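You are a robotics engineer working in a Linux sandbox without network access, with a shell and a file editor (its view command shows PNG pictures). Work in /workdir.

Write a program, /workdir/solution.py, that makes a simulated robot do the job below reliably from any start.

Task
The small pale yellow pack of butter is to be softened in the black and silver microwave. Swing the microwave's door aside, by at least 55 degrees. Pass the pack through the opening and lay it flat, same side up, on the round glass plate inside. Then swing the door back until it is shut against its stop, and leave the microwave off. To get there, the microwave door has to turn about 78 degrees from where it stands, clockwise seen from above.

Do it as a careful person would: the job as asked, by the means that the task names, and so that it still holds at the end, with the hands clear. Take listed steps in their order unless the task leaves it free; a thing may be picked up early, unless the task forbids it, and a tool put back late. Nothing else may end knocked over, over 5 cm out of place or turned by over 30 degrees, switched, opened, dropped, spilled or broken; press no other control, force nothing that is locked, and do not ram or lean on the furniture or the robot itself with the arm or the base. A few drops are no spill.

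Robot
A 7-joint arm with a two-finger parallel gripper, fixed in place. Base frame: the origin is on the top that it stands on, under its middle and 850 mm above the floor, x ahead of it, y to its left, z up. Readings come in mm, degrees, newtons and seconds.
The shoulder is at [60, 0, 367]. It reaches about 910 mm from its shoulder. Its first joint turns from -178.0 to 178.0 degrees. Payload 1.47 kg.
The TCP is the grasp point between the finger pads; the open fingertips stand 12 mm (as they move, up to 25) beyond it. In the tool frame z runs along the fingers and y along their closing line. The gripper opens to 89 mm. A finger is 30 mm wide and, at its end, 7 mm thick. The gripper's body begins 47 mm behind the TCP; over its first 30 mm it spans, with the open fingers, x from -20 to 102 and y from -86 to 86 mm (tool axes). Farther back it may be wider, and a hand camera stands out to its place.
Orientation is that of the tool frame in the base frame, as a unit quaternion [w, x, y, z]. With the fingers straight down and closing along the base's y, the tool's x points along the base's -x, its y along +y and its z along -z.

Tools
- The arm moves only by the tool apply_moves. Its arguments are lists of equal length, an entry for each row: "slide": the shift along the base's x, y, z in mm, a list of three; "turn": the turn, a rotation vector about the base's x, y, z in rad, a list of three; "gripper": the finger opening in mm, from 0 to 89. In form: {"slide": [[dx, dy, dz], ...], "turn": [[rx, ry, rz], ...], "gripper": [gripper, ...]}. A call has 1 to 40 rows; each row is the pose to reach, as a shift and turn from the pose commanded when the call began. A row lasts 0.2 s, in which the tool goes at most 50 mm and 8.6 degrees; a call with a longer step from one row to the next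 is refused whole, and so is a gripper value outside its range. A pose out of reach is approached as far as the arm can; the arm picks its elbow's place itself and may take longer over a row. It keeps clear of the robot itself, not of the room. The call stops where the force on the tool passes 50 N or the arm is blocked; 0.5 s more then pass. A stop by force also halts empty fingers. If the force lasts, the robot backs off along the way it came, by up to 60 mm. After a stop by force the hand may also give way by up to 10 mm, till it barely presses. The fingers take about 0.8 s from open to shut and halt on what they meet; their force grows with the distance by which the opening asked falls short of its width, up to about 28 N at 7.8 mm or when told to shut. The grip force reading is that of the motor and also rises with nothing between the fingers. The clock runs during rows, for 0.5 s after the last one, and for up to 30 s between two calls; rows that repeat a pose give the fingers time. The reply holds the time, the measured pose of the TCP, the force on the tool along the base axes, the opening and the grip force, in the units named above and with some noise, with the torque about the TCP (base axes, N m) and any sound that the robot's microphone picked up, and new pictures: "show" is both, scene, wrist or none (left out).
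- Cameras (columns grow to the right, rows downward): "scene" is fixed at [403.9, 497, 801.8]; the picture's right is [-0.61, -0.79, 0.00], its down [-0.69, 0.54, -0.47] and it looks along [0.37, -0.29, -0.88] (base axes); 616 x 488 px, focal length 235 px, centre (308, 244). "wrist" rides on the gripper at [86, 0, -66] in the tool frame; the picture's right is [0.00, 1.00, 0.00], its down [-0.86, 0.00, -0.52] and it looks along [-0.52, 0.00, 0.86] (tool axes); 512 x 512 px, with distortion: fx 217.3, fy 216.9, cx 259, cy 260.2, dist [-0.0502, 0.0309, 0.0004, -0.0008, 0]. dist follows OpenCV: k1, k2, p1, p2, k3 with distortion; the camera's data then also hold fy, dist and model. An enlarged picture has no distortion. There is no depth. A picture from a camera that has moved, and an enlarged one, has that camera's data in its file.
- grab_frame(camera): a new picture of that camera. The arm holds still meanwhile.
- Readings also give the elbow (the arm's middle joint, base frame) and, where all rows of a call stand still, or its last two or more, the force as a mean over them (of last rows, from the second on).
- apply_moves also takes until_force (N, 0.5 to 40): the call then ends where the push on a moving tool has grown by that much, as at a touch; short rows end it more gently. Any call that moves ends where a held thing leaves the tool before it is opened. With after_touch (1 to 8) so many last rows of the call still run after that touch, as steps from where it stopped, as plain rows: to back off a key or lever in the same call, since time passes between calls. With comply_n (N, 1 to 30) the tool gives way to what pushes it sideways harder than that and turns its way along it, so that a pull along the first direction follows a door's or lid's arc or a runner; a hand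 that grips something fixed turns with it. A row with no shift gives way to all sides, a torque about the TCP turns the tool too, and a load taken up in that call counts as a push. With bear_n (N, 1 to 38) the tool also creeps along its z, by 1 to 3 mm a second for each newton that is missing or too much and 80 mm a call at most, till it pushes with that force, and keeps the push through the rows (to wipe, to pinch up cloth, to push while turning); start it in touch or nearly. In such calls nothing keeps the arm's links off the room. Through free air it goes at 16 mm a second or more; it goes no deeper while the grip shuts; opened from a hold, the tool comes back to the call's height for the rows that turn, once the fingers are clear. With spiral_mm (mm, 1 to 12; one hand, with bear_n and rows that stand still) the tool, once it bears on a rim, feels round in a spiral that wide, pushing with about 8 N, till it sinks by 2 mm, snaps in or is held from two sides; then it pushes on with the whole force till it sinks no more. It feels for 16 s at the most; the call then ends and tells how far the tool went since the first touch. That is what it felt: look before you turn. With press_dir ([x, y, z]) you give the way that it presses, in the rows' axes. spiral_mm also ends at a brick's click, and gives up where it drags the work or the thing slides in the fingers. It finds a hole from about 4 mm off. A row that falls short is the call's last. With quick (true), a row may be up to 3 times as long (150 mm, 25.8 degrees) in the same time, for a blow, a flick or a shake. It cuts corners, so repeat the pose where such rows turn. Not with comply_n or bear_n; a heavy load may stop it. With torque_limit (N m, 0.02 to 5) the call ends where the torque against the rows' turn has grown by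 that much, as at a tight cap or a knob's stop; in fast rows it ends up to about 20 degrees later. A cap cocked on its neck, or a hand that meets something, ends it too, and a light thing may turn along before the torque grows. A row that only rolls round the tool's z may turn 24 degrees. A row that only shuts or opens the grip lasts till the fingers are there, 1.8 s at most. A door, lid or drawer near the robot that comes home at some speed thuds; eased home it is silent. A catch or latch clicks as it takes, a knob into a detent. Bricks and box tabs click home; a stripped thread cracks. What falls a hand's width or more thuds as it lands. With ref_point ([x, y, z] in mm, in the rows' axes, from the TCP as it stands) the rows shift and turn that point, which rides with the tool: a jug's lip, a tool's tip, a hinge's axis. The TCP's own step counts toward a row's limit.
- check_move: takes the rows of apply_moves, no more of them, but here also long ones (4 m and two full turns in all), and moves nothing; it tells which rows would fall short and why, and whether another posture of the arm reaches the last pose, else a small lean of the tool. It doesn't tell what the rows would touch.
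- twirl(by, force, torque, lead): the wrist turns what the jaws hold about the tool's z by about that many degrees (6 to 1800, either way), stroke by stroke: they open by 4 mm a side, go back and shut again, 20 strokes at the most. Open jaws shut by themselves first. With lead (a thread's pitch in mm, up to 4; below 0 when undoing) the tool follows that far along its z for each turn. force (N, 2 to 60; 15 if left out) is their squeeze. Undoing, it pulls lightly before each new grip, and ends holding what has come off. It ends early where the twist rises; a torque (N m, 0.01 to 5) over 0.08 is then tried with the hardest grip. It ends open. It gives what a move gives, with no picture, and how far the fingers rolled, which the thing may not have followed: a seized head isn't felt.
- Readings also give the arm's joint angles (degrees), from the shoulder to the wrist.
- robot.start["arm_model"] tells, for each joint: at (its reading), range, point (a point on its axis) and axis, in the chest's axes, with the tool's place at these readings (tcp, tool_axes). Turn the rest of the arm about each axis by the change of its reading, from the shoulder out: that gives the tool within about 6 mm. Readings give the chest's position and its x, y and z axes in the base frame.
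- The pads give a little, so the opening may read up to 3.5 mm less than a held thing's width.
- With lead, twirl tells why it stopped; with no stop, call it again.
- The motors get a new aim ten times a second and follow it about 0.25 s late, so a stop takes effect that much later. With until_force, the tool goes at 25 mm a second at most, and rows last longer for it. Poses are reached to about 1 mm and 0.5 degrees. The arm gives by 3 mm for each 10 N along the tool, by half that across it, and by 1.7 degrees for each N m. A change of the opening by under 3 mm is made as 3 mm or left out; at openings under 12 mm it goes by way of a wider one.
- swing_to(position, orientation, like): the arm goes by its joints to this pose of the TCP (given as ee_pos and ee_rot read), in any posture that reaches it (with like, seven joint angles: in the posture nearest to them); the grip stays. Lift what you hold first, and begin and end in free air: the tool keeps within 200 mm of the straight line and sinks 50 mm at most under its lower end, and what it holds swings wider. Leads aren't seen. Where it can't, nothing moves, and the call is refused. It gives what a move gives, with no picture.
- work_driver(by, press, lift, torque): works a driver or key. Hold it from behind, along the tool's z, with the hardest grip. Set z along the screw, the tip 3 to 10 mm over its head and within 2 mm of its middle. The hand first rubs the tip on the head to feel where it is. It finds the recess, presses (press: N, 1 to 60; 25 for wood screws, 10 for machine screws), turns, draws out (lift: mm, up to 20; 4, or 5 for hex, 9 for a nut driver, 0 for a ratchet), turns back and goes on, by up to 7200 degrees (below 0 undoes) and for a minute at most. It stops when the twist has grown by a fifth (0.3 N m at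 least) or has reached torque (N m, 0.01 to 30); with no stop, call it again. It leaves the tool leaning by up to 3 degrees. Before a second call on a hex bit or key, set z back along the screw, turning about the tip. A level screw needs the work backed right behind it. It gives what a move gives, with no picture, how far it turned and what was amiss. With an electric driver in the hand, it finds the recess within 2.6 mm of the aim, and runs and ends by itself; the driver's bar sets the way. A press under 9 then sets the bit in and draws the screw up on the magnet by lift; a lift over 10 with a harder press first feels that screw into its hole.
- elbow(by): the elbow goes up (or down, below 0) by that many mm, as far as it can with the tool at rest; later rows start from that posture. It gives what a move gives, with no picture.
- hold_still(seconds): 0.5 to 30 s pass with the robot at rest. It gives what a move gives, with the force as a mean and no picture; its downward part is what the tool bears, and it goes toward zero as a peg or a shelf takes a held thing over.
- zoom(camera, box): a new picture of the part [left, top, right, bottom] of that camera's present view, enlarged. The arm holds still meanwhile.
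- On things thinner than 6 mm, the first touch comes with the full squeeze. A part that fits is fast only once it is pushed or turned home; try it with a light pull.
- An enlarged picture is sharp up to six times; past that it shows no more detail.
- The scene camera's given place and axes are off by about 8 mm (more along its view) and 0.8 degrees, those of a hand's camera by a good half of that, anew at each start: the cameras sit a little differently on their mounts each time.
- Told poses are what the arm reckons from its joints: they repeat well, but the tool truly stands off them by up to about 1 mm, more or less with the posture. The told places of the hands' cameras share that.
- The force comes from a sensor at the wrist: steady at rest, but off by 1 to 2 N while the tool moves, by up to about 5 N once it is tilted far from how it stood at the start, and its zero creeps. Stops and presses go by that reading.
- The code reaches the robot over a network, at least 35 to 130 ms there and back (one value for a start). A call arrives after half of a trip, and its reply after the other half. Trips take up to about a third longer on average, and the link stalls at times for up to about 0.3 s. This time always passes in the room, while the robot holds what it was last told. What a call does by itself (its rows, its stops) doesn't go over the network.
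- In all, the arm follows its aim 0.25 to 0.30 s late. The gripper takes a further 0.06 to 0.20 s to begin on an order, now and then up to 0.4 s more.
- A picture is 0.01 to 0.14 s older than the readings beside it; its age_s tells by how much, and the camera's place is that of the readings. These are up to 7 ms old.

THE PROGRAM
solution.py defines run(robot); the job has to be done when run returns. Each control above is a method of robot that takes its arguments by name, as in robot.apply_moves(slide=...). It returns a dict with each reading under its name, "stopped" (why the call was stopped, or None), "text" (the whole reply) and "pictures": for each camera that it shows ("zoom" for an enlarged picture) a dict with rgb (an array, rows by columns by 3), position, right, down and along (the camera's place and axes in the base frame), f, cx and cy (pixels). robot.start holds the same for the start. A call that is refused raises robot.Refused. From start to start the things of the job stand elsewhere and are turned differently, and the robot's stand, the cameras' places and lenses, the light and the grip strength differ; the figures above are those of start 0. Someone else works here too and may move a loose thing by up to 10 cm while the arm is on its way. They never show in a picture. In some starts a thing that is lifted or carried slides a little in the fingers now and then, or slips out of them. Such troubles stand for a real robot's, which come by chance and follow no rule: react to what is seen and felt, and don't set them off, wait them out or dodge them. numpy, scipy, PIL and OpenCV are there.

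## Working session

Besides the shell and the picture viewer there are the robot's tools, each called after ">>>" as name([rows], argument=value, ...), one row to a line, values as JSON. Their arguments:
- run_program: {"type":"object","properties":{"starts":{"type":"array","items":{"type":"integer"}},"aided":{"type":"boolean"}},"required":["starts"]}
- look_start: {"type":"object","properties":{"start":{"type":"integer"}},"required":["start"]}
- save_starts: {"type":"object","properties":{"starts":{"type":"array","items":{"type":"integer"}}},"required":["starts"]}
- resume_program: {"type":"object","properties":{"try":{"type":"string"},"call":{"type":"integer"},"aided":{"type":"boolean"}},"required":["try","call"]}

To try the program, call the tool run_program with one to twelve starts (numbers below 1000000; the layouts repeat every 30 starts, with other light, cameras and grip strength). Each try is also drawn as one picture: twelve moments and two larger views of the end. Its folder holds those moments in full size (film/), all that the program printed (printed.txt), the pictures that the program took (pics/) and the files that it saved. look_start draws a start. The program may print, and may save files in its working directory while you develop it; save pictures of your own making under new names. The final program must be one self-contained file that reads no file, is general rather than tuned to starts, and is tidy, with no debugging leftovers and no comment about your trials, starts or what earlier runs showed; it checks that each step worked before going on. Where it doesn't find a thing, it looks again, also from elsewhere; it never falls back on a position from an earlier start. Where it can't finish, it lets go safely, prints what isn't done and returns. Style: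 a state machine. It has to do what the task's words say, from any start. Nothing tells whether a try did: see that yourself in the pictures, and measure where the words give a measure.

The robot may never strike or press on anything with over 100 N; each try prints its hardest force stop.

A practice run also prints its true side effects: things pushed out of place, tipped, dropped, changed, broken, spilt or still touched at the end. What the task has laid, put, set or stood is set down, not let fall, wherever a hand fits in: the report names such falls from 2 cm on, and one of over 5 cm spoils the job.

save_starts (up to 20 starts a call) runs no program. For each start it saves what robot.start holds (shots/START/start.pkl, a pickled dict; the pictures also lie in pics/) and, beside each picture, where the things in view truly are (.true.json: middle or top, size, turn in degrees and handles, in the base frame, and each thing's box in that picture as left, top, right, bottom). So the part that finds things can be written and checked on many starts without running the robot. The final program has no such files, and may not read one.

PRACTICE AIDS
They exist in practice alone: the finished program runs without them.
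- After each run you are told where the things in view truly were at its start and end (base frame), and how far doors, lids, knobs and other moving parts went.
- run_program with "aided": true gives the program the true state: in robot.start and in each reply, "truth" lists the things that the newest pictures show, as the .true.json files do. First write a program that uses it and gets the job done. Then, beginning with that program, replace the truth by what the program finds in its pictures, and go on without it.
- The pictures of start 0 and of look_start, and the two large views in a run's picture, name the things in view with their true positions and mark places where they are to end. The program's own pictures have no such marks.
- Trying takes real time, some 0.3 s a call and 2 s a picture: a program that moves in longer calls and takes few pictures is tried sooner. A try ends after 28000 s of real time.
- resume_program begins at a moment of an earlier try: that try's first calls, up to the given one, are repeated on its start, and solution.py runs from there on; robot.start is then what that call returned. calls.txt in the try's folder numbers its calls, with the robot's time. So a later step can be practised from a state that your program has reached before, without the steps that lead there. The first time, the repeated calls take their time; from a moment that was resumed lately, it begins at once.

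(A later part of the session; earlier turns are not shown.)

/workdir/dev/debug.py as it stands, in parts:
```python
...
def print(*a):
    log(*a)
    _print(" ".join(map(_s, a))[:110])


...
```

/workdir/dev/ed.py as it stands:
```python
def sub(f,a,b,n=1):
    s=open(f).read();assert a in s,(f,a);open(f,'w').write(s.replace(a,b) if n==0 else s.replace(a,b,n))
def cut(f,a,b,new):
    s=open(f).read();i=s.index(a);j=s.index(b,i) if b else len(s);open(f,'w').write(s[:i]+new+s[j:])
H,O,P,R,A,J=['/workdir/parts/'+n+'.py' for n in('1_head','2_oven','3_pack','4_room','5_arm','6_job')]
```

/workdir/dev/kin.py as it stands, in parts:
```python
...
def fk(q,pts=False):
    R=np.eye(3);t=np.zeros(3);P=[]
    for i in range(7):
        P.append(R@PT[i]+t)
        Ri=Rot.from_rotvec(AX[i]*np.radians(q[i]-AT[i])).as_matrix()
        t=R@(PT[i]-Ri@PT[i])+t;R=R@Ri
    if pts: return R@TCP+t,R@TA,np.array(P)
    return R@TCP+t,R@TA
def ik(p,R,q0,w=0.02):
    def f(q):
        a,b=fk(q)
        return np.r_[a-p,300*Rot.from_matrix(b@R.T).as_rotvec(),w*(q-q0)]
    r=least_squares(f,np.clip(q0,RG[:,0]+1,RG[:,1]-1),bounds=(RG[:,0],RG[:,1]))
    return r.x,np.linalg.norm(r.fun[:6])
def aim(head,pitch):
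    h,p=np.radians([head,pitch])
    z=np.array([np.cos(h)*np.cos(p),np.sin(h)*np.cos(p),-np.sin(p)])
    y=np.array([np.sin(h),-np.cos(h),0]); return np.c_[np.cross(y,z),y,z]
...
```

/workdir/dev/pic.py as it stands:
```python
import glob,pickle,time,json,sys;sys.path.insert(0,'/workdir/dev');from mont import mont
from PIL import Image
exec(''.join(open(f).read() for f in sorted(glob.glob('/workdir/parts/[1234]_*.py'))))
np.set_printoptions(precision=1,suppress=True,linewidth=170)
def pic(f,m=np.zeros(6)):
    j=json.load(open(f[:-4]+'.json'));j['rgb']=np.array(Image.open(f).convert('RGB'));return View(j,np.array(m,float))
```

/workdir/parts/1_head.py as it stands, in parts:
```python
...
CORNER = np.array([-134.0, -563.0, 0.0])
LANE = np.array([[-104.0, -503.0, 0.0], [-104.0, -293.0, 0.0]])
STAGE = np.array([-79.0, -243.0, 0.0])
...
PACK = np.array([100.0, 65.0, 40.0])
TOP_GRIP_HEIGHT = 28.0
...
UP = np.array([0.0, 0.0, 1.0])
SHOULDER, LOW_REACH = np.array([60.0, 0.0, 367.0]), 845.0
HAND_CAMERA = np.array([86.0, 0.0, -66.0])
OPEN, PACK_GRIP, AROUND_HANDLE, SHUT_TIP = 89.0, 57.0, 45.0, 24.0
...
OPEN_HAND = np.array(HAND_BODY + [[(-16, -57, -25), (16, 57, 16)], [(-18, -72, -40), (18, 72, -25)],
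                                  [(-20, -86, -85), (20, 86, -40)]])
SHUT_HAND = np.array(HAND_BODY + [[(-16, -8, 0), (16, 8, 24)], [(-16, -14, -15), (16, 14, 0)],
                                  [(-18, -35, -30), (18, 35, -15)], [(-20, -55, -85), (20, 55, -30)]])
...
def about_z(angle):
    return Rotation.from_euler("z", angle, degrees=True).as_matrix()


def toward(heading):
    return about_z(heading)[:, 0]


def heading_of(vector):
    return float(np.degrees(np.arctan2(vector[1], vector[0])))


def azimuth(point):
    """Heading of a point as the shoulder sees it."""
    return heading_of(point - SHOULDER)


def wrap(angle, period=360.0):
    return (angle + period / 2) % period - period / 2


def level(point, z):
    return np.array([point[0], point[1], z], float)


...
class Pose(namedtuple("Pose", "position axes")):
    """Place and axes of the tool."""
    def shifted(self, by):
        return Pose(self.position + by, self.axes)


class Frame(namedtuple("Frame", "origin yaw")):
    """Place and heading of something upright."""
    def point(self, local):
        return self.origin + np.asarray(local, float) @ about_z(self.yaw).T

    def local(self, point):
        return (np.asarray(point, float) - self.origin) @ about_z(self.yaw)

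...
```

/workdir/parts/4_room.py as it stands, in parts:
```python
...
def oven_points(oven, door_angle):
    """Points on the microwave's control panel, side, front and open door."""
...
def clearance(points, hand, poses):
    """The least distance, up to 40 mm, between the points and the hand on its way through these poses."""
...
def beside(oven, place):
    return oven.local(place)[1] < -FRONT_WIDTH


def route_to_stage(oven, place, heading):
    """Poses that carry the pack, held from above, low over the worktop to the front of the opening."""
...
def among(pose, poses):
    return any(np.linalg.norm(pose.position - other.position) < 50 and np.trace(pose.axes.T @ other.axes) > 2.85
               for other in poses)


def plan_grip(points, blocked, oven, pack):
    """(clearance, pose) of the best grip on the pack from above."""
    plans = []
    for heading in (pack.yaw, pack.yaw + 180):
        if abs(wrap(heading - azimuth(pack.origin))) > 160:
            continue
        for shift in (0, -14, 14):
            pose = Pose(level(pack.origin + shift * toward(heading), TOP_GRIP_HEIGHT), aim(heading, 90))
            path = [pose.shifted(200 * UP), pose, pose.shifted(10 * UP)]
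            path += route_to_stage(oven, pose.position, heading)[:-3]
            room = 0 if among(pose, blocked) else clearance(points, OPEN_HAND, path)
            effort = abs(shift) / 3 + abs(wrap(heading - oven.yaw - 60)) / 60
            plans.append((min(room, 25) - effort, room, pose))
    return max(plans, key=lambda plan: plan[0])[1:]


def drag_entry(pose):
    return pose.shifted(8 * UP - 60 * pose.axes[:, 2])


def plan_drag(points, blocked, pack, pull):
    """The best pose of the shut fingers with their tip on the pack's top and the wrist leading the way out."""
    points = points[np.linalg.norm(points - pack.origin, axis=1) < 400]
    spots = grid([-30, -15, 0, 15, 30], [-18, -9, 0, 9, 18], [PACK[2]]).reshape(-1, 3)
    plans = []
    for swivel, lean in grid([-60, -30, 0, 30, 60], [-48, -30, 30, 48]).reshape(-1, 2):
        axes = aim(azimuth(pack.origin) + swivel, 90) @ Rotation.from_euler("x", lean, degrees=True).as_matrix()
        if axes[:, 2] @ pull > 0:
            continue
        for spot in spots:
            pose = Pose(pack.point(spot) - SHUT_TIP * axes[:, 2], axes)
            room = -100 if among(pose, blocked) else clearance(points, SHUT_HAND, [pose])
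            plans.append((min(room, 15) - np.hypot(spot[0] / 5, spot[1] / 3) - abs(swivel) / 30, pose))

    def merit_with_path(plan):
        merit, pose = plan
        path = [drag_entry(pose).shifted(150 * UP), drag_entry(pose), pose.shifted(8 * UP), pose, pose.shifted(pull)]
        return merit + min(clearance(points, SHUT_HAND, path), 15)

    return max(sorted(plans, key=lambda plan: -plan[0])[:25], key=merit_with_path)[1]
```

>>> run_program(starts=[127,128,129,130,132,134,136,141,142,144,153,154])

```text
start 127: the program ran to its end; ended at 190 s after 95 calls; force stops 0; side effects: none; picture: runs/024_start127/film.png
truly, at the start (base frame, mm): microwave door middle [406.0, -668.0, 151.0], turned to 0.0 degrees (shut 0.0, open 100.0); butter pack middle [11.0, -342.0, 20.0], turned 51.0 degrees; sandwich press plate middle [-233.0, -320.0, 93.0], turned to -0.0 degrees (shut 0.0, open 100.0); microwave time dial middle [162.0, -643.0, 157.0], turned to -0.0 degrees (shut 0.0, open 330.0); sandwich press middle [-256.0, -320.0, 34.0], turned 90.0 degrees; microwave start button middle [140.0, -652.0, 49.0], slid to -0.0 (shut 0.0, open 2.0); rice cooker heat dial middle [-137.0, -737.0, 52.0], turned to 210.0 degrees (shut 210.0, open 0.0); microwave stop button middle [184.0, -652.0, 49.0], slid to -0.0 (shut 0.0, open 2.0); rice cooker lid middle [-229.0, -829.0, 215.0], turned 135.0 degrees; sandwich press plug middle [-480.0, -520.0, 170.0], turned 90.0 degrees
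truly, at the end (base frame, mm): microwave door middle [406.0, -668.0, 151.0], turned to 0.0 degrees (shut 0.0, open 100.0); microwave time dial middle [162.0, -643.0, 157.0], turned to -0.0 degrees (shut 0.0, open 330.0); microwave stop button middle [184.0, -652.0, 49.0], slid to -0.0 (shut 0.0, open 2.0); microwave start button middle [140.0, -652.0, 49.0], slid to -0.0 (shut 0.0, open 2.0)
truly, parts that move: microwave door turns from 0 (shut) to 100 (open) degrees: 0 at the start, 0 to 78.4 on the way, 0 at the end; sandwich press plate turns from 0 (shut) to 100 (open) degrees: -0 at the start, -0 to -0 on the way, -0 at the end; microwave time dial turns from 0 (shut) to 330 (open) degrees: -0 at the start, -0 to -0 on the way, -0 at the end; microwave start button slides from 0 (shut) to 2 (open) mm: -0 at the start, -0 to -0 on the way, -0 at the end; rice cooker heat dial turns from 210 (shut) to 0 (open) degrees: 210 at the start, 210 to 210 on the way, 210 at the end; microwave stop button slides from 0 (shut) to 2 (open) mm: -0 at the start, -0 to -0 on the way, -0 at the end; microwave turntable turns from 0 (shut) to 90 (open) degrees: 0 at the start, -0.3 to 0 on the way, -0.3 at the end; sandwich press switch turns from -7 (shut) to 7 (open) degrees: -7 at the start, -7 to -7 on the way, -7 at the end
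lay_pack: stopped in row 2: the held thing left the tool; the commanded pose is now the measured one
find drag find pick stage regrip lay recover check regrip lay check [-37.   -7.7   0. ]

start 128: the program ran to its end; ended at 133 s after 71 calls; force stops 0; side effects: none; picture: runs/024_start128/film.png
truly, at the start (base frame, mm): microwave door middle [795.0, -221.0, 151.0], turned to 0.0 degrees (shut 0.0, open 100.0); butter pack middle [344.0, -362.0, 20.0], turned 37.0 degrees
truly, at the end (base frame, mm): microwave door middle [795.0, -221.0, 151.0], turned to 0.0 degrees (shut 0.0, open 100.0); microwave time dial middle [604.0, -376.0, 157.0], turned to -0.0 degrees (shut 0.0, open 330.0); microwave stop button middle [626.0, -367.0, 49.0], slid to -0.0 (shut 0.0, open 2.0); microwave start button middle [595.0, -398.0, 49.0], slid to -0.0 (shut 0.0, open 2.0)
truly, parts that move: microwave door turns from 0 (shut) to 100 (open) degrees: 0 at the start, 0 to 77.6 on the way, 0 at the end; microwave time dial turns from 0 (shut) to 330 (open) degrees: -0 at the start, -0 to -0 on the way, -0 at the end; microwave stop button slides from 0 (shut) to 2 (open) mm: -0 at the start, -0 to -0 on the way, -0 at the end; microwave start button slides from 0 (shut) to 2 (open) mm: -0 at the start, -0 to -0 on the way, -0 at the end; microwave turntable turns from 0 (shut) to 90 (open) degrees: 0 at the start, 0 to 0 on the way, 0 at the end; sandwich press plate turns from 0 (shut) to 100 (open) degrees: -0 at the start, -0 to -0 on the way, -0 at the end; sandwich press switch turns from -7 (shut) to 7 (open) degrees: -7 at the start, -7 to -7 on the way, -7 at the end
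find pick stage regrip lay check [-45.6 -13.7   0. ]

start 129: the program ran to its end; ended at 138 s after 67 calls; force stops 0; side effects: none; picture: runs/024_start129/film.png
truly, at the start (base frame, mm): microwave door middle [718.0, 406.0, 151.0], turned to 0.0 degrees (shut 0.0, open 100.0); butter pack middle [425.0, -9.0, 20.0], turned 80.0 degrees; microwave time dial middle [693.0, 162.0, 157.0], turned to -0.0 degrees (shut 0.0, open 330.0); sandwich press switch middle [260.0, -119.0, 28.0], turned to -7.0 degrees (shut -7.0, open 7.0); sandwich press plate middle [370.0, -233.0, 93.0], turned to -0.0 degrees (shut 0.0, open 100.0)
truly, at the end (base frame, mm): microwave door middle [718.0, 406.0, 151.0], turned to 0.0 degrees (shut 0.0, open 100.0); butter pack middle [843.0, 380.0, 72.0], turned 20.0 degrees; microwave time dial middle [693.0, 162.0, 157.0], turned to -0.0 degrees (shut 0.0, open 330.0); microwave stop button middle [702.0, 184.0, 49.0], slid to -0.0 (shut 0.0, open 2.0); microwave start button middle [702.0, 140.0, 49.0], slid to -0.0 (shut 0.0, open 2.0)
truly, parts that move: microwave door turns from 0 (shut) to 100 (open) degrees: 0 at the start, 0 to 78.3 on the way, 0 at the end; microwave time dial turns from 0 (shut) to 330 (open) degrees: -0 at the start, -0 to -0 on the way, -0 at the end; sandwich press switch turns from -7 (shut) to 7 (open) degrees: -7 at the start, -7 to -7 on the way, -7 at the end; sandwich press plate turns from 0 (shut) to 100 (open) degrees: -0 at the start, -0 to -0 on the way, -0 at the end; microwave stop button slides from 0 (shut) to 2 (open) mm: -0 at the start, -0 to -0 on the way, -0 at the end; microwave start button slides from 0 (shut) to 2 (open) mm: -0 at the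 start, -0 to -0 on the way, -0 at the end; microwave turntable turns from 0 (shut) to 90 (open) degrees: 0 at the start, 0 to 0.1 on the way, 0.1 at the end; odds unit top drawer slides from 0 (shut) to 410 (open) mm: 0 at the start, 0 to 0 on the way, 0 at the end
find pick stage regrip lay check [-56.5 -19.7   0. ]

start 130: the program ran to its end; ended at 131 s after 69 calls; force stops 0; side effects: none; picture: runs/024_start130/film.png
truly, at the start (base frame, mm): microwave door middle [718.0, 406.0, 151.0], turned to 0.0 degrees (shut 0.0, open 100.0); butter pack middle [571.0, -5.0, 20.0], turned 42.0 degrees; microwave plate top [898.0, 398.0, 52.0], turned -90.0 degrees
truly, at the end (base frame, mm): microwave door middle [517.0, 612.0, 151.0], turned to 100.0 degrees (shut 0.0, open 100.0); butter pack middle [611.0, 297.0, 20.0], turned 90.0 degrees; microwave plate top [898.0, 398.0, 52.0], turned -90.0 degrees; microwave time dial middle [693.0, 162.0, 157.0], turned to -0.0 degrees (shut 0.0, open 330.0); microwave stop button middle [702.0, 184.0, 49.0], slid to -0.0 (shut 0.0, open 2.0); microwave start button middle [702.0, 140.0, 49.0], slid to -0.0 (shut 0.0, open 2.0); odds unit top drawer middle [752.0, 451.0, -123.0], slid to 0.0 (shut 0.0, open 410.0); microwave turntable middle [898.0, 398.0, 49.0], turned to 0.0 degrees (shut 0.0, open 90.0)
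truly, parts that move: microwave door turns from 0 (shut) to 100 (open) degrees: 0 at the start, 0 to 100 on the way, 100 at the end; microwave time dial turns from 0 (shut) to 330 (open) degrees: -0 at the start, -0 to -0 on the way, -0 at the end; microwave stop button slides from 0 (shut) to 2 (open) mm: -0 at the start, -0 to -0 on the way, -0 at the end; microwave start button slides from 0 (shut) to 2 (open) mm: -0 at the start, -0 to -0 on the way, -0 at the end; microwave turntable turns from 0 (shut) to 90 (open) degrees: 0 at the start, 0 to 0 on the way, 0 at the end; odds unit top drawer slides from 0 (shut) to 410 (open) mm: 0 at the start, 0 to 0 on the way, 0 at the end; rice cooker heat dial turns from 210 (shut) to 0 (open) degrees: 210 at the start, 210 to 210 on the way, 210 at the end; sandwich press plate turns from 0 (shut) to 100 (open) degrees: -0 at the start, -0 to -0 on the way, -0 at the end
stage_pack: stopped in row 22: the held thing left the tool; the commanded pose is now the measured one
drag_pack: the arm fell short of its aim
recover: the arm fell short of its aim
recover: the arm fell short of its aim
recover: the arm fell short of its aim
recover: the arm fell short of its aim
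recover: the arm fell short of its aim
recover: the arm fell short of its aim
recover: the arm fell short of its aim
recover: the arm fell short of its aim
recover: the arm fell short of its aim
recover: the arm fell short of its aim
recover: the arm fell short of its aim
The hand could not get clear: the arm fell short of its aim
Not done: the pack is not on the plate.
Not done: the door is not shut.
find pick stage recover find drag recover recover recover recover recover recover recover recover recover [-288.   -93.8  -52. ]

start 132: the program ran to its end; ended at 154 s after 76 calls; force stops 0; side effects: none; picture: runs/024_start132/film.png
truly, at the start (base frame, mm): microwave door middle [668.0, 406.0, 151.0], turned to 0.0 degrees (shut 0.0, open 100.0); butter pack middle [378.0, 59.0, 20.0], turned -22.0 degrees; microwave time dial middle [643.0, 162.0, 157.0], turned to -0.0 degrees (shut 0.0, open 330.0); microwave stop button middle [652.0, 184.0, 49.0], slid to -0.0 (shut 0.0, open 2.0); microwave start button middle [652.0, 140.0, 49.0], slid to -0.0 (shut 0.0, open 2.0)
truly, at the end (base frame, mm): microwave door middle [668.0, 406.0, 151.0], turned to 0.0 degrees (shut 0.0, open 100.0); butter pack middle [835.0, 401.0, 72.0], turned 21.0 degrees; microwave time dial middle [643.0, 162.0, 157.0], turned to -0.0 degrees (shut 0.0, open 330.0); microwave stop button middle [652.0, 184.0, 49.0], slid to -0.0 (shut 0.0, open 2.0); microwave start button middle [652.0, 140.0, 49.0], slid to -0.0 (shut 0.0, open 2.0)
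truly, parts that move: microwave door turns from 0 (shut) to 100 (open) degrees: 0 at the start, 0 to 78.2 on the way, 0 at the end; microwave time dial turns from 0 (shut) to 330 (open) degrees: -0 at the start, -0 to -0 on the way, -0 at the end; microwave stop button slides from 0 (shut) to 2 (open) mm: -0 at the start, -0 to -0 on the way, -0 at the end; microwave start button slides from 0 (shut) to 2 (open) mm: -0 at the start, -0 to -0 on the way, -0 at the end; microwave turntable turns from 0 (shut) to 90 (open) degrees: 0 at the start, -0.1 to 0 on the way, -0.1 at the end; odds unit top drawer slides from 0 (shut) to 410 (open) mm: 0 at the start, 0 to 0 on the way, 0 at the end; rice cooker heat dial turns from 210 (shut) to 0 (open) degrees: 210 at the start, 210 to 210 on the way, 210 at the end; sandwich press plate turns from 0 (shut) to 100 (open) degrees: -0 at the start, -0 to -0 on the way, -0 at the end
lay_pack: stopped in row 6: the held thing left the tool; the commanded pose is now the measured one
find pick stage regrip lay recover check regrip lay check [-14.6   1.    0. ]

start 134: the program ran to its end; ended at 170 s after 83 calls; force stops 0; side effects: none; picture: runs/024_start134/film.png
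truly, at the start (base frame, mm): microwave door middle [668.0, 406.0, 151.0], turned to 0.0 degrees (shut 0.0, open 100.0); butter pack middle [407.0, 17.0, 20.0], turned 176.0 degrees; sandwich press plate middle [320.0, -233.0, 93.0], turned to -0.0 degrees (shut 0.0, open 100.0); microwave time dial middle [643.0, 162.0, 157.0], turned to -0.0 degrees (shut 0.0, open 330.0); sandwich press middle [320.0, -256.0, 34.0], turned -180.0 degrees; sandwich press switch middle [210.0, -119.0, 28.0], turned to -7.0 degrees (shut -7.0, open 7.0); microwave start button middle [652.0, 140.0, 49.0], slid to -0.0 (shut 0.0, open 2.0); rice cooker heat dial middle [737.0, -137.0, 52.0], turned to 210.0 degrees (shut 210.0, open 0.0); microwave stop button middle [652.0, 184.0, 49.0], slid to -0.0 (shut 0.0, open 2.0); rice cooker lid middle [829.0, -229.0, 215.0], turned -135.0 degrees; sandwich press plug middle [520.0, -480.0, 170.0], turned -180.0 degrees
truly, at the end (base frame, mm): microwave door middle [668.0, 406.0, 151.0], turned to 0.0 degrees (shut 0.0, open 100.0); butter pack middle [835.0, 398.0, 72.0], turned -159.0 degrees; microwave time dial middle [643.0, 162.0, 157.0], turned to -0.0 degrees (shut 0.0, open 330.0); microwave stop button middle [652.0, 184.0, 49.0], slid to -0.0 (shut 0.0, open 2.0); microwave start button middle [652.0, 140.0, 49.0], slid to -0.0 (shut 0.0, open 2.0)
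truly, parts that move: microwave door turns from 0 (shut) to 100 (open) degrees: 0 at the start, 0 to 77.6 on the way, 0 at the end; sandwich press plate turns from 0 (shut) to 100 (open) degrees: -0 at the start, -0 to -0 on the way, -0 at the end; microwave time dial turns from 0 (shut) to 330 (open) degrees: -0 at the start, -0 to -0 on the way, -0 at the end; sandwich press switch turns from -7 (shut) to 7 (open) degrees: -7 at the start, -7 to -7 on the way, -7 at the end; microwave start button slides from 0 (shut) to 2 (open) mm: -0 at the start, -0 to -0 on the way, -0 at the end; rice cooker heat dial turns from 210 (shut) to 0 (open) degrees: 210 at the start, 210 to 210 on the way, 210 at the end; microwave stop button slides from 0 (shut) to 2 (open) mm: -0 at the start, -0 to -0 on the way, -0 at the end; microwave turntable turns from 0 (shut) to 90 (open) degrees: 0 at the start, 0 to 0.1 on the way, 0.1 at the end
find drag find pick stage regrip lay check [-14.4  -0.7  -0. ]

start 136: the program ran to its end; ended at 162 s after 83 calls; force stops 0; side effects: none; picture: runs/024_start136/film.png
truly, at the start (base frame, mm): microwave door middle [668.0, 406.0, 151.0], turned to 0.0 degrees (shut 0.0, open 100.0); butter pack middle [463.0, 80.0, 20.0], turned -8.0 degrees; microwave time dial middle [643.0, 162.0, 157.0], turned to -0.0 degrees (shut 0.0, open 330.0); microwave start button middle [652.0, 140.0, 49.0], slid to -0.0 (shut 0.0, open 2.0); microwave stop button middle [652.0, 184.0, 49.0], slid to -0.0 (shut 0.0, open 2.0); sandwich press plate middle [320.0, -233.0, 93.0], turned to -0.0 degrees (shut 0.0, open 100.0)
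truly, at the end (base frame, mm): microwave door middle [668.0, 406.0, 151.0], turned to 0.0 degrees (shut 0.0, open 100.0); butter pack middle [833.0, 401.0, 72.0], turned 21.0 degrees; microwave time dial middle [643.0, 162.0, 157.0], turned to -0.0 degrees (shut 0.0, open 330.0); microwave stop button middle [652.0, 184.0, 49.0], slid to -0.0 (shut 0.0, open 2.0); microwave start button middle [652.0, 140.0, 49.0], slid to -0.0 (shut 0.0, open 2.0)
truly, parts that move: microwave door turns from 0 (shut) to 100 (open) degrees: 0 at the start, 0 to 78.2 on the way, 0 at the end; microwave time dial turns from 0 (shut) to 330 (open) degrees: -0 at the start, -0 to -0 on the way, -0 at the end; microwave start button slides from 0 (shut) to 2 (open) mm: -0 at the start, -0 to -0 on the way, -0 at the end; microwave stop button slides from 0 (shut) to 2 (open) mm: -0 at the start, -0 to -0 on the way, -0 at the end; sandwich press plate turns from 0 (shut) to 100 (open) degrees: -0 at the start, -0 to -0 on the way, -0 at the end; microwave turntable turns from 0 (shut) to 90 (open) degrees: 0 at the start, 0 to 0 on the way, -0 at the end; odds unit top drawer slides from 0 (shut) to 410 (open) mm: 0 at the start, 0 to 0 on the way, 0 at the end; rice cooker heat dial turns from 210 (shut) to 0 (open) degrees: 210 at the start, 210 to 210 on the way, 210 at the end
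find pick find pick stage regrip lay check [-15.6   1.6   0. ]

start 141: the program ran to its end; ended at 183 s after 83 calls; force stops 0; side effects: none; picture: runs/024_start141/film.png
truly, at the start (base frame, mm): microwave door middle [795.0, -221.0, 151.0], turned to 0.0 degrees (shut 0.0, open 100.0); butter pack middle [248.0, -342.0, 20.0], turned 133.0 degrees; microwave plate top [916.0, -354.0, 52.0], turned -135.0 degrees; sandwich press plate middle [97.0, -426.0, 93.0], turned to -0.0 degrees (shut 0.0, open 100.0); microwave time dial middle [604.0, -376.0, 157.0], turned to -0.0 degrees (shut 0.0, open 330.0); sandwich press middle [81.0, -443.0, 34.0], turned 135.0 degrees; sage pot middle [-85.0, -283.0, 98.0], turned 135.0 degrees
truly, at the end (base frame, mm): microwave door middle [795.0, -221.0, 151.0], turned to 0.0 degrees (shut 0.0, open 100.0); butter pack middle [869.0, -325.0, 72.0], turned 152.0 degrees; microwave time dial middle [604.0, -376.0, 157.0], turned to -0.0 degrees (shut 0.0, open 330.0); microwave stop button middle [626.0, -367.0, 49.0], slid to -0.0 (shut 0.0, open 2.0); microwave start button middle [595.0, -398.0, 49.0], slid to -0.0 (shut 0.0, open 2.0)
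truly, parts that move: microwave door turns from 0 (shut) to 100 (open) degrees: 0 at the start, 0 to 78 on the way, 0 at the end; sandwich press plate turns from 0 (shut) to 100 (open) degrees: -0 at the start, -0 to -0 on the way, -0 at the end; microwave time dial turns from 0 (shut) to 330 (open) degrees: -0 at the start, -0 to -0 on the way, -0 at the end; microwave stop button slides from 0 (shut) to 2 (open) mm: -0 at the start, -0 to -0 on the way, -0 at the end; microwave start button slides from 0 (shut) to 2 (open) mm: -0 at the start, -0 to -0 on the way, -0 at the end; microwave turntable turns from 0 (shut) to 90 (open) degrees: 0 at the start, 0 to 0.1 on the way, 0.1 at the end; odds unit top drawer slides from 0 (shut) to 410 (open) mm: 0 at the start, 0 to 0 on the way, 0 at the end; rice cooker heat dial turns from 210 (shut) to 0 (open) degrees: 210 at the start, 210 to 210 on the way, 210 at the end
find drag find pick stage regrip lay check [-53.3 -13.1  -0. ]

start 142: the program ran to its end; ended at 138 s after 67 calls; force stops 0; side effects: none; picture: runs/024_start142/film.png
truly, at the start (base frame, mm): microwave door middle [668.0, 406.0, 151.0], turned to 0.0 degrees (shut 0.0, open 100.0); butter pack middle [406.0, 44.0, 20.0], turned -174.0 degrees
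truly, at the end (base frame, mm): microwave door middle [668.0, 406.0, 151.0], turned to 0.0 degrees (shut 0.0, open 100.0); microwave time dial middle [643.0, 162.0, 157.0], turned to -0.0 degrees (shut 0.0, open 330.0); microwave stop button middle [652.0, 184.0, 49.0], slid to -0.0 (shut 0.0, open 2.0); microwave start button middle [652.0, 140.0, 49.0], slid to -0.0 (shut 0.0, open 2.0)
truly, parts that move: microwave door turns from 0 (shut) to 100 (open) degrees: 0 at the start, 0 to 78.1 on the way, 0 at the end; microwave time dial turns from 0 (shut) to 330 (open) degrees: -0 at the start, -0 to -0 on the way, -0 at the end; microwave stop button slides from 0 (shut) to 2 (open) mm: -0 at the start, -0 to -0 on the way, -0 at the end; microwave start button slides from 0 (shut) to 2 (open) mm: -0 at the start, -0 to -0 on the way, -0 at the end; microwave turntable turns from 0 (shut) to 90 (open) degrees: 0 at the start, 0 to 0 on the way, 0 at the end; odds unit top drawer slides from 0 (shut) to 410 (open) mm: 0 at the start, 0 to 0 on the way, 0 at the end; rice cooker heat dial turns from 210 (shut) to 0 (open) degrees: 210 at the start, 210 to 210 on the way, 210 at the end; sandwich press plate turns from 0 (shut) to 100 (open) degrees: -0 at the start, -0 to -0 on the way, -0 at the end
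find pick stage regrip lay check [-10.6  -0.    0. ]

start 144: the program ran to its end; ended at 170 s after 83 calls; force stops 0; side effects: none; picture: runs/024_start144/film.png
truly, at the start (base frame, mm): microwave door middle [760.0, -185.0, 151.0], turned to 0.0 degrees (shut 0.0, open 100.0); butter pack middle [292.0, -359.0, 20.0], turned 20.0 degrees; microwave time dial middle [569.0, -340.0, 157.0], turned to -0.0 degrees (shut 0.0, open 330.0)
truly, at the end (base frame, mm): microwave door middle [760.0, -185.0, 151.0], turned to 0.0 degrees (shut 0.0, open 100.0); butter pack middle [877.0, -307.0, 72.0], turned -27.0 degrees; microwave time dial middle [569.0, -340.0, 157.0], turned to -0.0 degrees (shut 0.0, open 330.0); microwave stop button middle [591.0, -331.0, 49.0], slid to -0.0 (shut 0.0, open 2.0); microwave start button middle [559.0, -362.0, 49.0], slid to -0.0 (shut 0.0, open 2.0)
truly, parts that move: microwave door turns from 0 (shut) to 100 (open) degrees: 0 at the start, 0 to 78 on the way, 0 at the end; microwave time dial turns from 0 (shut) to 330 (open) degrees: -0 at the start, -0 to -0 on the way, -0 at the end; microwave stop button slides from 0 (shut) to 2 (open) mm: -0 at the start, -0 to -0 on the way, -0 at the end; microwave start button slides from 0 (shut) to 2 (open) mm: -0 at the start, -0 to -0 on the way, -0 at the end; microwave turntable turns from 0 (shut) to 90 (open) degrees: 0 at the start, -0.5 to 0 on the way, -0.5 at the end; odds unit top drawer slides from 0 (shut) to 410 (open) mm: 0 at the start, 0 to 0 on the way, 0 at the end; rice cooker heat dial turns from 210 (shut) to 0 (open) degrees: 210 at the start, 210 to 210 on the way, 210 at the end; sandwich press plate turns from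 0 (shut) to 100 (open) degrees: -0 at the start, -0 to -0 on the way, -0 at the end
find drag find pick stage regrip lay check [-11.3   3.4   0. ]

start 153: the program ran to its end; ended at 179 s after 83 calls; force stops 0; side effects: none; picture: runs/024_start153/film.png
truly, at the start (base frame, mm): microwave door middle [760.0, -185.0, 151.0], turned to 0.0 degrees (shut 0.0, open 100.0); butter pack middle [298.0, -459.0, 20.0], turned 48.0 degrees; microwave plate top [881.0, -319.0, 52.0], turned -135.0 degrees; microwave time dial middle [569.0, -340.0, 157.0], turned to -0.0 degrees (shut 0.0, open 330.0); microwave stop button middle [591.0, -331.0, 49.0], slid to -0.0 (shut 0.0, open 2.0); microwave start button middle [559.0, -362.0, 49.0], slid to -0.0 (shut 0.0, open 2.0)
truly, at the end (base frame, mm): microwave door middle [760.0, -185.0, 151.0], turned to 0.0 degrees (shut 0.0, open 100.0); microwave time dial middle [569.0, -340.0, 157.0], turned to -0.0 degrees (shut 0.0, open 330.0); microwave stop button middle [591.0, -331.0, 49.0], slid to -0.0 (shut 0.0, open 2.0); microwave start button middle [559.0, -362.0, 49.0], slid to -0.0 (shut 0.0, open 2.0)
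truly, parts that move: microwave door turns from 0 (shut) to 100 (open) degrees: 0 at the start, 0 to 78.3 on the way, 0 at the end; microwave time dial turns from 0 (shut) to 330 (open) degrees: -0 at the start, -0 to -0 on the way, -0 at the end; microwave stop button slides from 0 (shut) to 2 (open) mm: -0 at the start, -0 to -0 on the way, -0 at the end; microwave start button slides from 0 (shut) to 2 (open) mm: -0 at the start, -0 to -0 on the way, -0 at the end; microwave turntable turns from 0 (shut) to 90 (open) degrees: 0 at the start, -0.2 to 0 on the way, -0.2 at the end; rice cooker heat dial turns from 210 (shut) to 0 (open) degrees: 210 at the start, 210 to 210 on the way, 210 at the end; sandwich press plate turns from 0 (shut) to 100 (open) degrees: -0 at the start, -0 to -0 on the way, -0 at the end; sandwich press switch turns from -7 (shut) to 7 (open) degrees: -7 at the start, -7 to -7 on the way, -7 at the end
find drag find pick stage regrip lay check [-12.2   2.2   0. ]

start 154: the program ran to its end; ended at 213 s after 107 calls; force stops 0; side effects: none; picture: runs/024_start154/film.png
truly, at the start (base frame, mm): microwave door middle [406.0, -668.0, 151.0], turned to 0.0 degrees (shut 0.0, open 100.0); butter pack middle [57.0, -286.0, 20.0], turned 33.0 degrees; microwave time dial middle [162.0, -643.0, 157.0], turned to -0.0 degrees (shut 0.0, open 330.0); microwave stop button middle [184.0, -652.0, 49.0], slid to -0.0 (shut 0.0, open 2.0); microwave start button middle [140.0, -652.0, 49.0], slid to -0.0 (shut 0.0, open 2.0)
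truly, at the end (base frame, mm): microwave door middle [406.0, -668.0, 151.0], turned to 0.0 degrees (shut 0.0, open 100.0); microwave time dial middle [162.0, -643.0, 157.0], turned to -0.0 degrees (shut 0.0, open 330.0); microwave stop button middle [184.0, -652.0, 49.0], slid to -0.0 (shut 0.0, open 2.0); microwave start button middle [140.0, -652.0, 49.0], slid to -0.0 (shut 0.0, open 2.0)
truly, parts that move: microwave door turns from 0 (shut) to 100 (open) degrees: 0 at the start, 0 to 78.1 on the way, 0 at the end; microwave time dial turns from 0 (shut) to 330 (open) degrees: -0 at the start, -0 to -0 on the way, -0 at the end; microwave stop button slides from 0 (shut) to 2 (open) mm: -0 at the start, -0 to -0 on the way, -0 at the end; microwave start button slides from 0 (shut) to 2 (open) mm: -0 at the start, -0 to -0 on the way, -0 at the end; microwave turntable turns from 0 (shut) to 90 (open) degrees: 0 at the start, 0 to 0 on the way, 0 at the end; rice cooker heat dial turns from 210 (shut) to 0 (open) degrees: 210 at the start, 210 to 210 on the way, 210 at the end; sandwich press plate turns from 0 (shut) to 100 (open) degrees: -0 at the start, -0 to -0 on the way, -0 at the end; sandwich press switch turns from -7 (shut) to 7 (open) degrees: -7 at the start, -7 to -7 on the way, -7 at the end
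lay_pack: stopped in row 7: the held thing left the tool; the commanded pose is now the measured one
find pick find drag find pick stage regrip lay recover check regrip lay check [-43.6 -10.1  -0. ]
```

```bash
cd /workdir && sed -n '/== pick_pack/,$p' runs/024_start130/log.txt | head -48 | cut -c1-140
```

```text
== pick_pack
    60.4 [569.5  -4.4 299.6] F [-0.1 -0.1  0.1] g 88.80 0.10 [  0   9  -1 111   0  60 -42]  
    62.0 [570.1  -4.9 157.8] F [ 0.1 -0.4  0.7] g 88.80 0.10 [  0  22   0 119   0  39 -43]  
    65.7 [570.7  -5.2  83.5] F [-0.2  0.   0.3] g 88.80 0.10 [  0  32   0 119   0  30 -43]  
found 1 z0 0.89 (570 -6 43)
    68.9 [569.7  -5.4  27.5] F [0.  0.1 0.4] g 88.80 0.10 [ -1  40   0 117   0  23 -44]  
    70.8 [569.8  -5.5  27.9] F [-0.8 -0.1  0.3] g 62.70 20.60 [ -1  40   0 117   0  23 -44]  
== stage_pack
    75.8 [599.4 263.2  38.1] F [ 0.1 -0.2  0.8] g 57.30 0.00 [ 17  51  11  93 -14  38 -55]  stopped in row 22: the held thing left the tool;
stage_pack: stopped in row 22: the held thing left the tool; the commanded pose is now the measured one
== recover
    77.2 [599.2 262.7  38. ] F [0.2 0.2 0.4] g 88.80 0.00 [ 16  51  11  93 -14  38 -55]  
    79.5 [599.1 262.6 320. ] F [-0.2  0.3  0.2] g 88.80 0.10 [ 13  27  17  83  -8  71 -59]  
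    82.6 [480.8 299.5 381.1] F [ 0.1 -0.2  0.4] g 88.80 0.00 [ 19   0  16 111   0  60   0]  
    83.8 [479.7 299.6 381.2] F [0.3 0.  0.5] g 88.80 0.00 [ 19  -1  17 111   0  59   0]  
== find_pack
    84.8 [479.7 299.5 381.1] F [0.2 0.  0.4] g 88.80 0.10 [ 19   0  17 111   0  59   0]  
    86.5 [455.3 247.3 255. ] F [ 0.1 -0.2  0.1] g 88.80 0.00 [ 30  -7   3 147   2  16  -1]  
    88.2 [388.2 213.8 254.3] F [-0.1  0.   0.3] g 88.80 0.10 [  3 -25  36 159  36  20 -26]  
    89.7 [427.2 134.4 255.1] F [-0.1  0.   0.6] g 88.80 0.00 [-12 -26  38 159  39  22 -28]  
    91.7 [494.7 166.9 254.9] F [-0.2  0.1  0.4] g 88.80 0.00 [ 20  -7   1 147   1  16  -1]  
found 4 z0 0.92 (597 154 90)
room 0.00
== drag_pack
    104.1 [580.7 213.3 164.6] F [-0.2  0.1  0.7] g 0.00 16.70 [ 33  44   8  88 -50  79  48]  
    109.6 [592.  170.3  64.1] F [0.  0.  0.3] g 0.00 17.10 [ 30  54   4  89 -54  68  52]  
    111.2 [592.7 171.9  60.9] F [-0.6  1.4  3.3] g 0.00 17.20 [ 30  54   4  88 -54  68  52]  stopped in row 5: the force on the tool changed
    116.9 [605.1 319.3  60.5] F [-0.7 -2.2  6.2] g 0.00 16.80 [ 43  81   5  38 -45  91  41]  
    118.2 [595.3 344.2  85.3] F [-0.1  0.2  0.1] g 0.00 16.80 [ 48  87   0  23 -39  98  36]  
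drag_pack: the arm fell short of its aim
== recover
    119.2 [592.2 349.4  91.6] F [-0.2 -0.1  0.1] g 0.00 17.20 [ 48  87  -1  22 -38  98  35]  
recover: the arm fell short of its aim
== recover
    120.3 [587.8 354.2  98.5] F [-0.1 -0.3  0.5] g 0.00 16.80 [ 49  86  -2  22 -38  99  35]  
recover: the arm fell short of its aim
== recover
    121.5 [585.3 358.7 105. ] F [-0.2  0.1  0.6] g 0.00 17.40 [ 50  86  -3  22 -36 100  35]  
recover: the arm fell short of its aim
== recover
    122.7 [581.9 363.3 112.2] F [-0.3 -0.3  0.2] g 0.00 17.40 [ 50  85  -3  22 -36 100  35]  
recover: the arm fell short of its aim
== recover
    124.1 [578.  368.6 118.6] F [-0.2 -0.2  0.5] g 0.00 17.50 [ 52  87 -11  18 -28 102  33]  
recover: the arm fell short of its aim
== recover
    125.1 [574.1 372.9 125.1] F [ 0.  -0.3  0.7] g 0.00 17.30 [ 53  84 -12  22 -28 100  33]  
recover: the arm fell short of its aim
```

View /workdir/runs/024_start130/film.png

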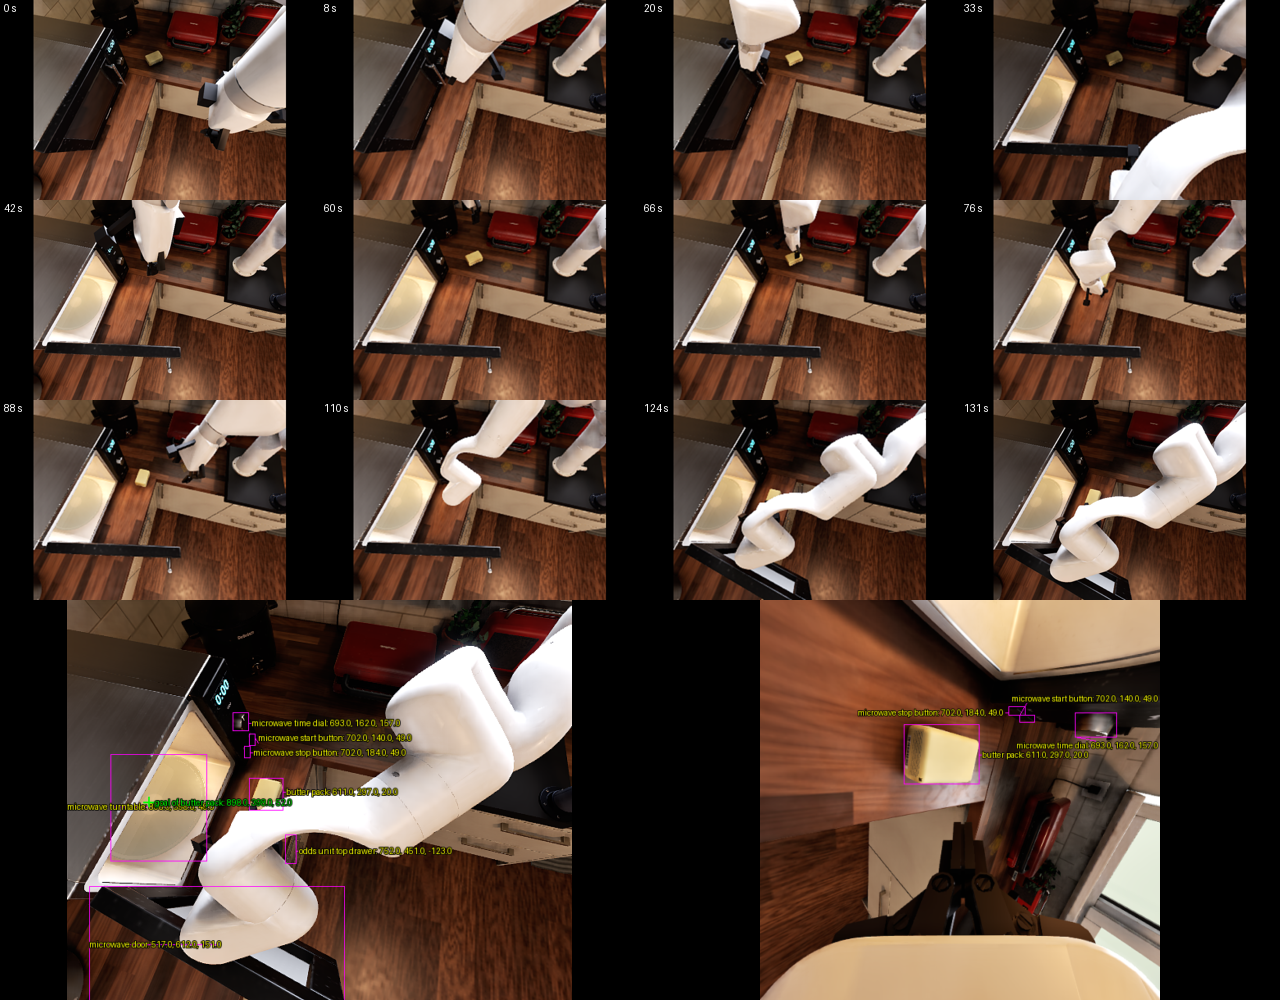

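```bash
cd /workdir && cat > dev/t_reach.py <<'EOF'
import sys;sys.path.insert(0,'/workdir/dev')
from kin import *
np.set_printoptions(precision=0,suppress=True,linewidth=150)
print(RG.T)
for q in ([43,81,5,38,-45,91,41],[48,87,0,23,-39,98,36],[66,63,4,23,-15,109,142],[64,58,6,45,-16,95,147],[-56,87,-16,43,49,-6,-26],[30,54,4,89,-54,68,52]):
    p,R,P=fk(np.array(q,float),True)
    print(p,'joints in tool frame',[(x-p)@R for x in P[4:]],[round(np.linalg.norm(p-L*R[:,2]-[60,0,367])) for L in (250,300,330,360)])
rng=np.random.default_rng(0);rows=[]
for _ in range(3000):
    q=np.array([0,rng.uniform(50,90),rng.uniform(-15,15),25,rng.uniform(-60,60),rng.uniform(50,110),0.])
    p,R=fk(q)
    if R[2,2]<-0.6: rows.append([np.linalg.norm(p-L*R[:,2]-[60,0,367]) for L in (200,250,300,330,360,400)])
rows=np.array(rows);print(len(rows),rows.min(0),rows.mean(0),rows.max(0))
EOF
python3 dev/t_reach.py
```

```text
[[-175. -116. -175.   -3. -175.  -95. -175.]
 [ 175.  118.  175.  181.  175.  178.  175.]]
[606. 316.  61.] joints in tool frame [array([ -57.,   50., -247.]), array([ -57.,   50., -247.]), array([   0.,   -0., -150.])] [716, 729, 738, 749]
[590. 349.  86.] joints in tool frame [array([ -61.,   45., -247.]), array([ -61.,   45., -247.]), array([   0.,   -0., -150.])] [722, 737, 748, 760]
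[356. 560. 302.] joints in tool frame [array([  60.,   47., -247.]), array([  60.,   47., -247.]), array([   0.,   -0., -150.])] [716, 741, 758, 775]
[355. 555. 224.] joints in tool frame [array([  64.,   41., -247.]), array([  64.,   41., -247.]), array([   0.,   -0., -150.])] [706, 729, 743, 759]
[ 385. -782.  102.] joints in tool frame [array([ -68.,  -33., -247.]), array([ -68.,  -33., -247.]), array([   0.,   -0., -150.])] [651, 606, 578, 551]
[594. 167.  61.] joints in tool frame [array([ -47.,   60., -247.]), array([ -47.,   60., -247.]), array([   0.,   -0., -150.])] [609, 616, 622, 629]
2470 [691. 712. 690. 678. 668. 656.] [721. 721. 725. 729. 733. 742.] [738. 725. 742. 759. 777. 802.]
```

```bash
cd /workdir && cp -r parts /tmp/parts_024 && cat > /tmp/e.py <<'EOF'
exec(open('/workdir/dev/ed.py').read())
sub(H,'SHOULDER, LOW_REACH = np.array([60.0, 0.0, 367.0]), 845.0\n','SHOULDER, LOW_REACH, WRIST_REACH = np.array([60.0, 0.0, 367.0]), 845.0, 670.0\n')
cut(R,'def plan_grip','def drag_entry','''Grip = namedtuple("Grip", "room pose slide")


def plan_grip(points, blocked, oven, pack):
    """The best grip from above. The hand comes down on the pack, or at one end of it and slides along."""
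    plans = []
    for heading in (pack.yaw, pack.yaw + 180):
        if abs(wrap(heading - azimuth(pack.origin))) > 160:
            continue
        for shift, slide in ((0, 0), (-14, 0), (14, 0), (0, -55), (0, 55)):
            pose = Pose(level(pack.origin + shift * toward(heading), TOP_GRIP_HEIGHT), aim(heading, 90))
            entry = pose.shifted(slide * toward(heading))
            path = [entry.shifted(200 * UP), entry, pose, pose.shifted(10 * UP)]
            path += route_to_stage(oven, pose.position, heading)[:-3]
            room = 0 if among(pose, blocked) else clearance(points, OPEN_HAND, path)
            effort = abs(shift) / 3 + abs(slide) / 8 + abs(wrap(heading - oven.yaw - 60)) / 60
            plans.append((min(room, 25) - effort + 25 * (room >= ENOUGH_ROOM), Grip(room, pose, slide)))
    return max(plans, key=lambda plan: plan[0])[1]


def is_staged(oven, pack):
    """Whether the pack lies before the opening and points into it."""
    x, y, _ = oven.local(pack.origin)
    return -115 < x < -15 and -275 < y < -170 and -22 < wrap(pack.yaw - azimuth(pack.origin), 180) < 10


def drag_goal(points, oven, pack):
    """The nearest place on the pack's way where it can be taken; the corner if there is none."""
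    if not beside(oven, pack.origin):
        goals = oven.point(np.vstack([np.linspace(*LANE, 8), STAGE - [12, 8, 0], STAGE - [25, 8, 0]]))
        distances = np.linalg.norm(goals - pack.origin, axis=1)
        for index in np.argsort(distances):
            there = Frame(goals[index], pack.yaw)
            if distances[index] > 25 and (is_staged(oven, there) or plan_grip(points, [], oven, there).room >= 12):
                return there.origin
    return oven.point(CORNER)


''')
sub(H,'HAND_CAMERA =','ENOUGH_ROOM = 8.0\nHAND_CAMERA =')
sub(R,'np.linalg.norm(points - pack.origin, axis=1) < 400]','np.linalg.norm(points - pack.origin - pull / 2, axis=1) < 480]')
sub(R,'''        if axes[:, 2] @ pull > 0:
            continue
''','''        end = Pose(pack.origin + pull + PACK * UP - SHUT_TIP * axes[:, 2], axes)
        wrist = end.position - 300 * axes[:, 2]
        penalty = 100 * (axes[:, 2] @ pull > 0) + 200 * (np.linalg.norm((wrist - SHOULDER)[:2]) > WRIST_REACH)
        penalty += 15 - min(clearance(points, SHUT_HAND, [end]), 15) + abs(swivel) / 30
''')
sub(R,'''np.hypot(spot[0] / 5, spot[1] / 3) - abs(swivel) / 30, pose))''','''np.hypot(spot[0] / 5, spot[1] / 3) - penalty, pose))''')
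EOF
python3 /tmp/e.py; cat > dev/t_front.py <<'EOF'
exec(open('/workdir/dev/pic.py').read())
import kin
from collections import Counter
def seg(a,b,pts):
    d=b-a;t=np.clip((pts-a)@d/(d@d),0,1);return np.linalg.norm(pts-a-t[:,None]*d,axis=1).min()
def arm_gap(pose,pts):
    az=azimuth(pose.position);q0=np.array([az,45,0,95,0,45,wrap(az-heading_of(pose.axes[:,0]))])
    q,e=kin.ik(pose.position,pose.axes,q0)
    p,R,P=kin.fk(q,True)
    top=p-255*R[:,2]
    return min(seg(P[3],P[4],pts)-55,seg(P[4],top,pts)-55),e,q
ovens={'a':(653,593,0),'b':(702,593,0),'c':(883,-43,-45),'d':(917,-78,-45),'e':(594,-653,-90)}
for name in sys.argv[1]:
    o=ovens[name];oven=Frame(np.array([o[0],o[1],0.]),o[2]);pts=oven_points(oven,78)
    print('oven',name)
    for yaw in map(int,sys.argv[2].split(',')):
      for x in (-115,-104,-80,-50):
        row=[]
        for y in (-470,-450,-430,-410,-380,-340,-300,-260,-220,-180):
            pack=Frame(oven.point((x,y,0)),oven.yaw+yaw)
            ext=50*abs(np.cos(np.radians(yaw)))+33*abs(np.sin(np.radians(yaw)))
            if x+ext>(-5 if y<-330 else 25): row.append('-');continue
            if is_staged(oven,pack): row.append('S');continue
            g=plan_grip(pts,[],oven,pack)
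            if g.room>=8: row.append('P%s'%('s' if g.slide else ''));continue
            pull=drag_goal(pts,oven,pack)-pack.origin;pull*=min(1,150/np.linalg.norm(pull))
            pose=plan_drag(pts,[],pack,pull)
            path=[drag_entry(pose).shifted(150*UP),drag_entry(pose),pose.shifted(8*UP),pose,pose.shifted(pull),drag_entry(pose).shifted(pull),drag_entry(pose).shifted(pull+200*UP)]
            c=clearance(pts,SHUT_HAND,path);G=[arm_gap(p,pts) for p in path]
            gap=min(g[0] for g in G);e=max(g[1] for g in G);l=pull@about_z(oven.yaw)
            row.append('D(%.0f,%.0f)%s%s%s%s'%(l[0],l[1],'!c%.0f'%c if c<8 else '','!g%.0f'%gap if gap<10 else '','!R' if e>2 else '','!push' if pose.axes[:,2]@pull>0 else ''))
        print(' yaw',yaw,'x',x,*row)
EOF
time python3 dev/t_front.py b 90,60,30,0,135
```

```text
oven b
 yaw 90 x -115 P Ps Ps Ps P P P P P P
 yaw 90 x -104 P Ps Ps Ps P P P P P P
 yaw 90 x -80 D(-24,27) D(-24,-23) D(-24,-13) D(-24,27)!c1 D(-24,27) P P P P P
 yaw 90 x -50 D(-54,-3) D(-54,7) D(-54,-13) D(-54,-3) D(-54,-3) D(-54,-13) D(-54,7) D(-41,9) D(-41,-31) D(-41,-71)
 yaw 60 x -115 P P P P P P P P P P
 yaw 60 x -104 P P P Ps Ps P P P P P
 yaw 60 x -80 P D(-24,-23) D(-24,-13) D(-24,27)!c1 D(-24,27) D(-24,-13) P P P P
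 yaw 60 x -50 - - - - - - D(-54,7) D(-41,9) D(-41,-31) D(-41,-71)
 yaw 30 x -115 D(11,-33) D(11,37) P P P P P P P P
 yaw 30 x -104 D(0,-33) D(0,37) P P P P P S S S
 yaw 30 x -80 D(-24,-33) D(-24,37) D(-24,17) D(-24,27)!c1 P P P S S S
 yaw 30 x -50 - - - - - - D(-54,7) S S S
 yaw 0 x -115 D(11,87)!c3 D(11,67)!c2 D(11,47)!c1 D(11,27)!c1 P P P P P P
 yaw 0 x -104 D(0,87) D(0,67)!c2 D(0,47)!c2 D(0,27)!c2 P P P P P P
 yaw 0 x -80 D(-24,87) D(-24,67) D(-24,47)!c2 D(-24,27)!c1 P P P P P P
 yaw 0 x -50 - - - - - - P P P P
 yaw 135 x -115 P P P P P P P P P P
 yaw 135 x -104 P P P P P P P P P P
 yaw 135 x -80 D(-24,27) D(-24,-23) D(-24,-13) P P P P P P P
 yaw 135 x -50 - - - - - - P P P P
real	0m26.097s
user	0m26.171s
sys	0m0.046s
```

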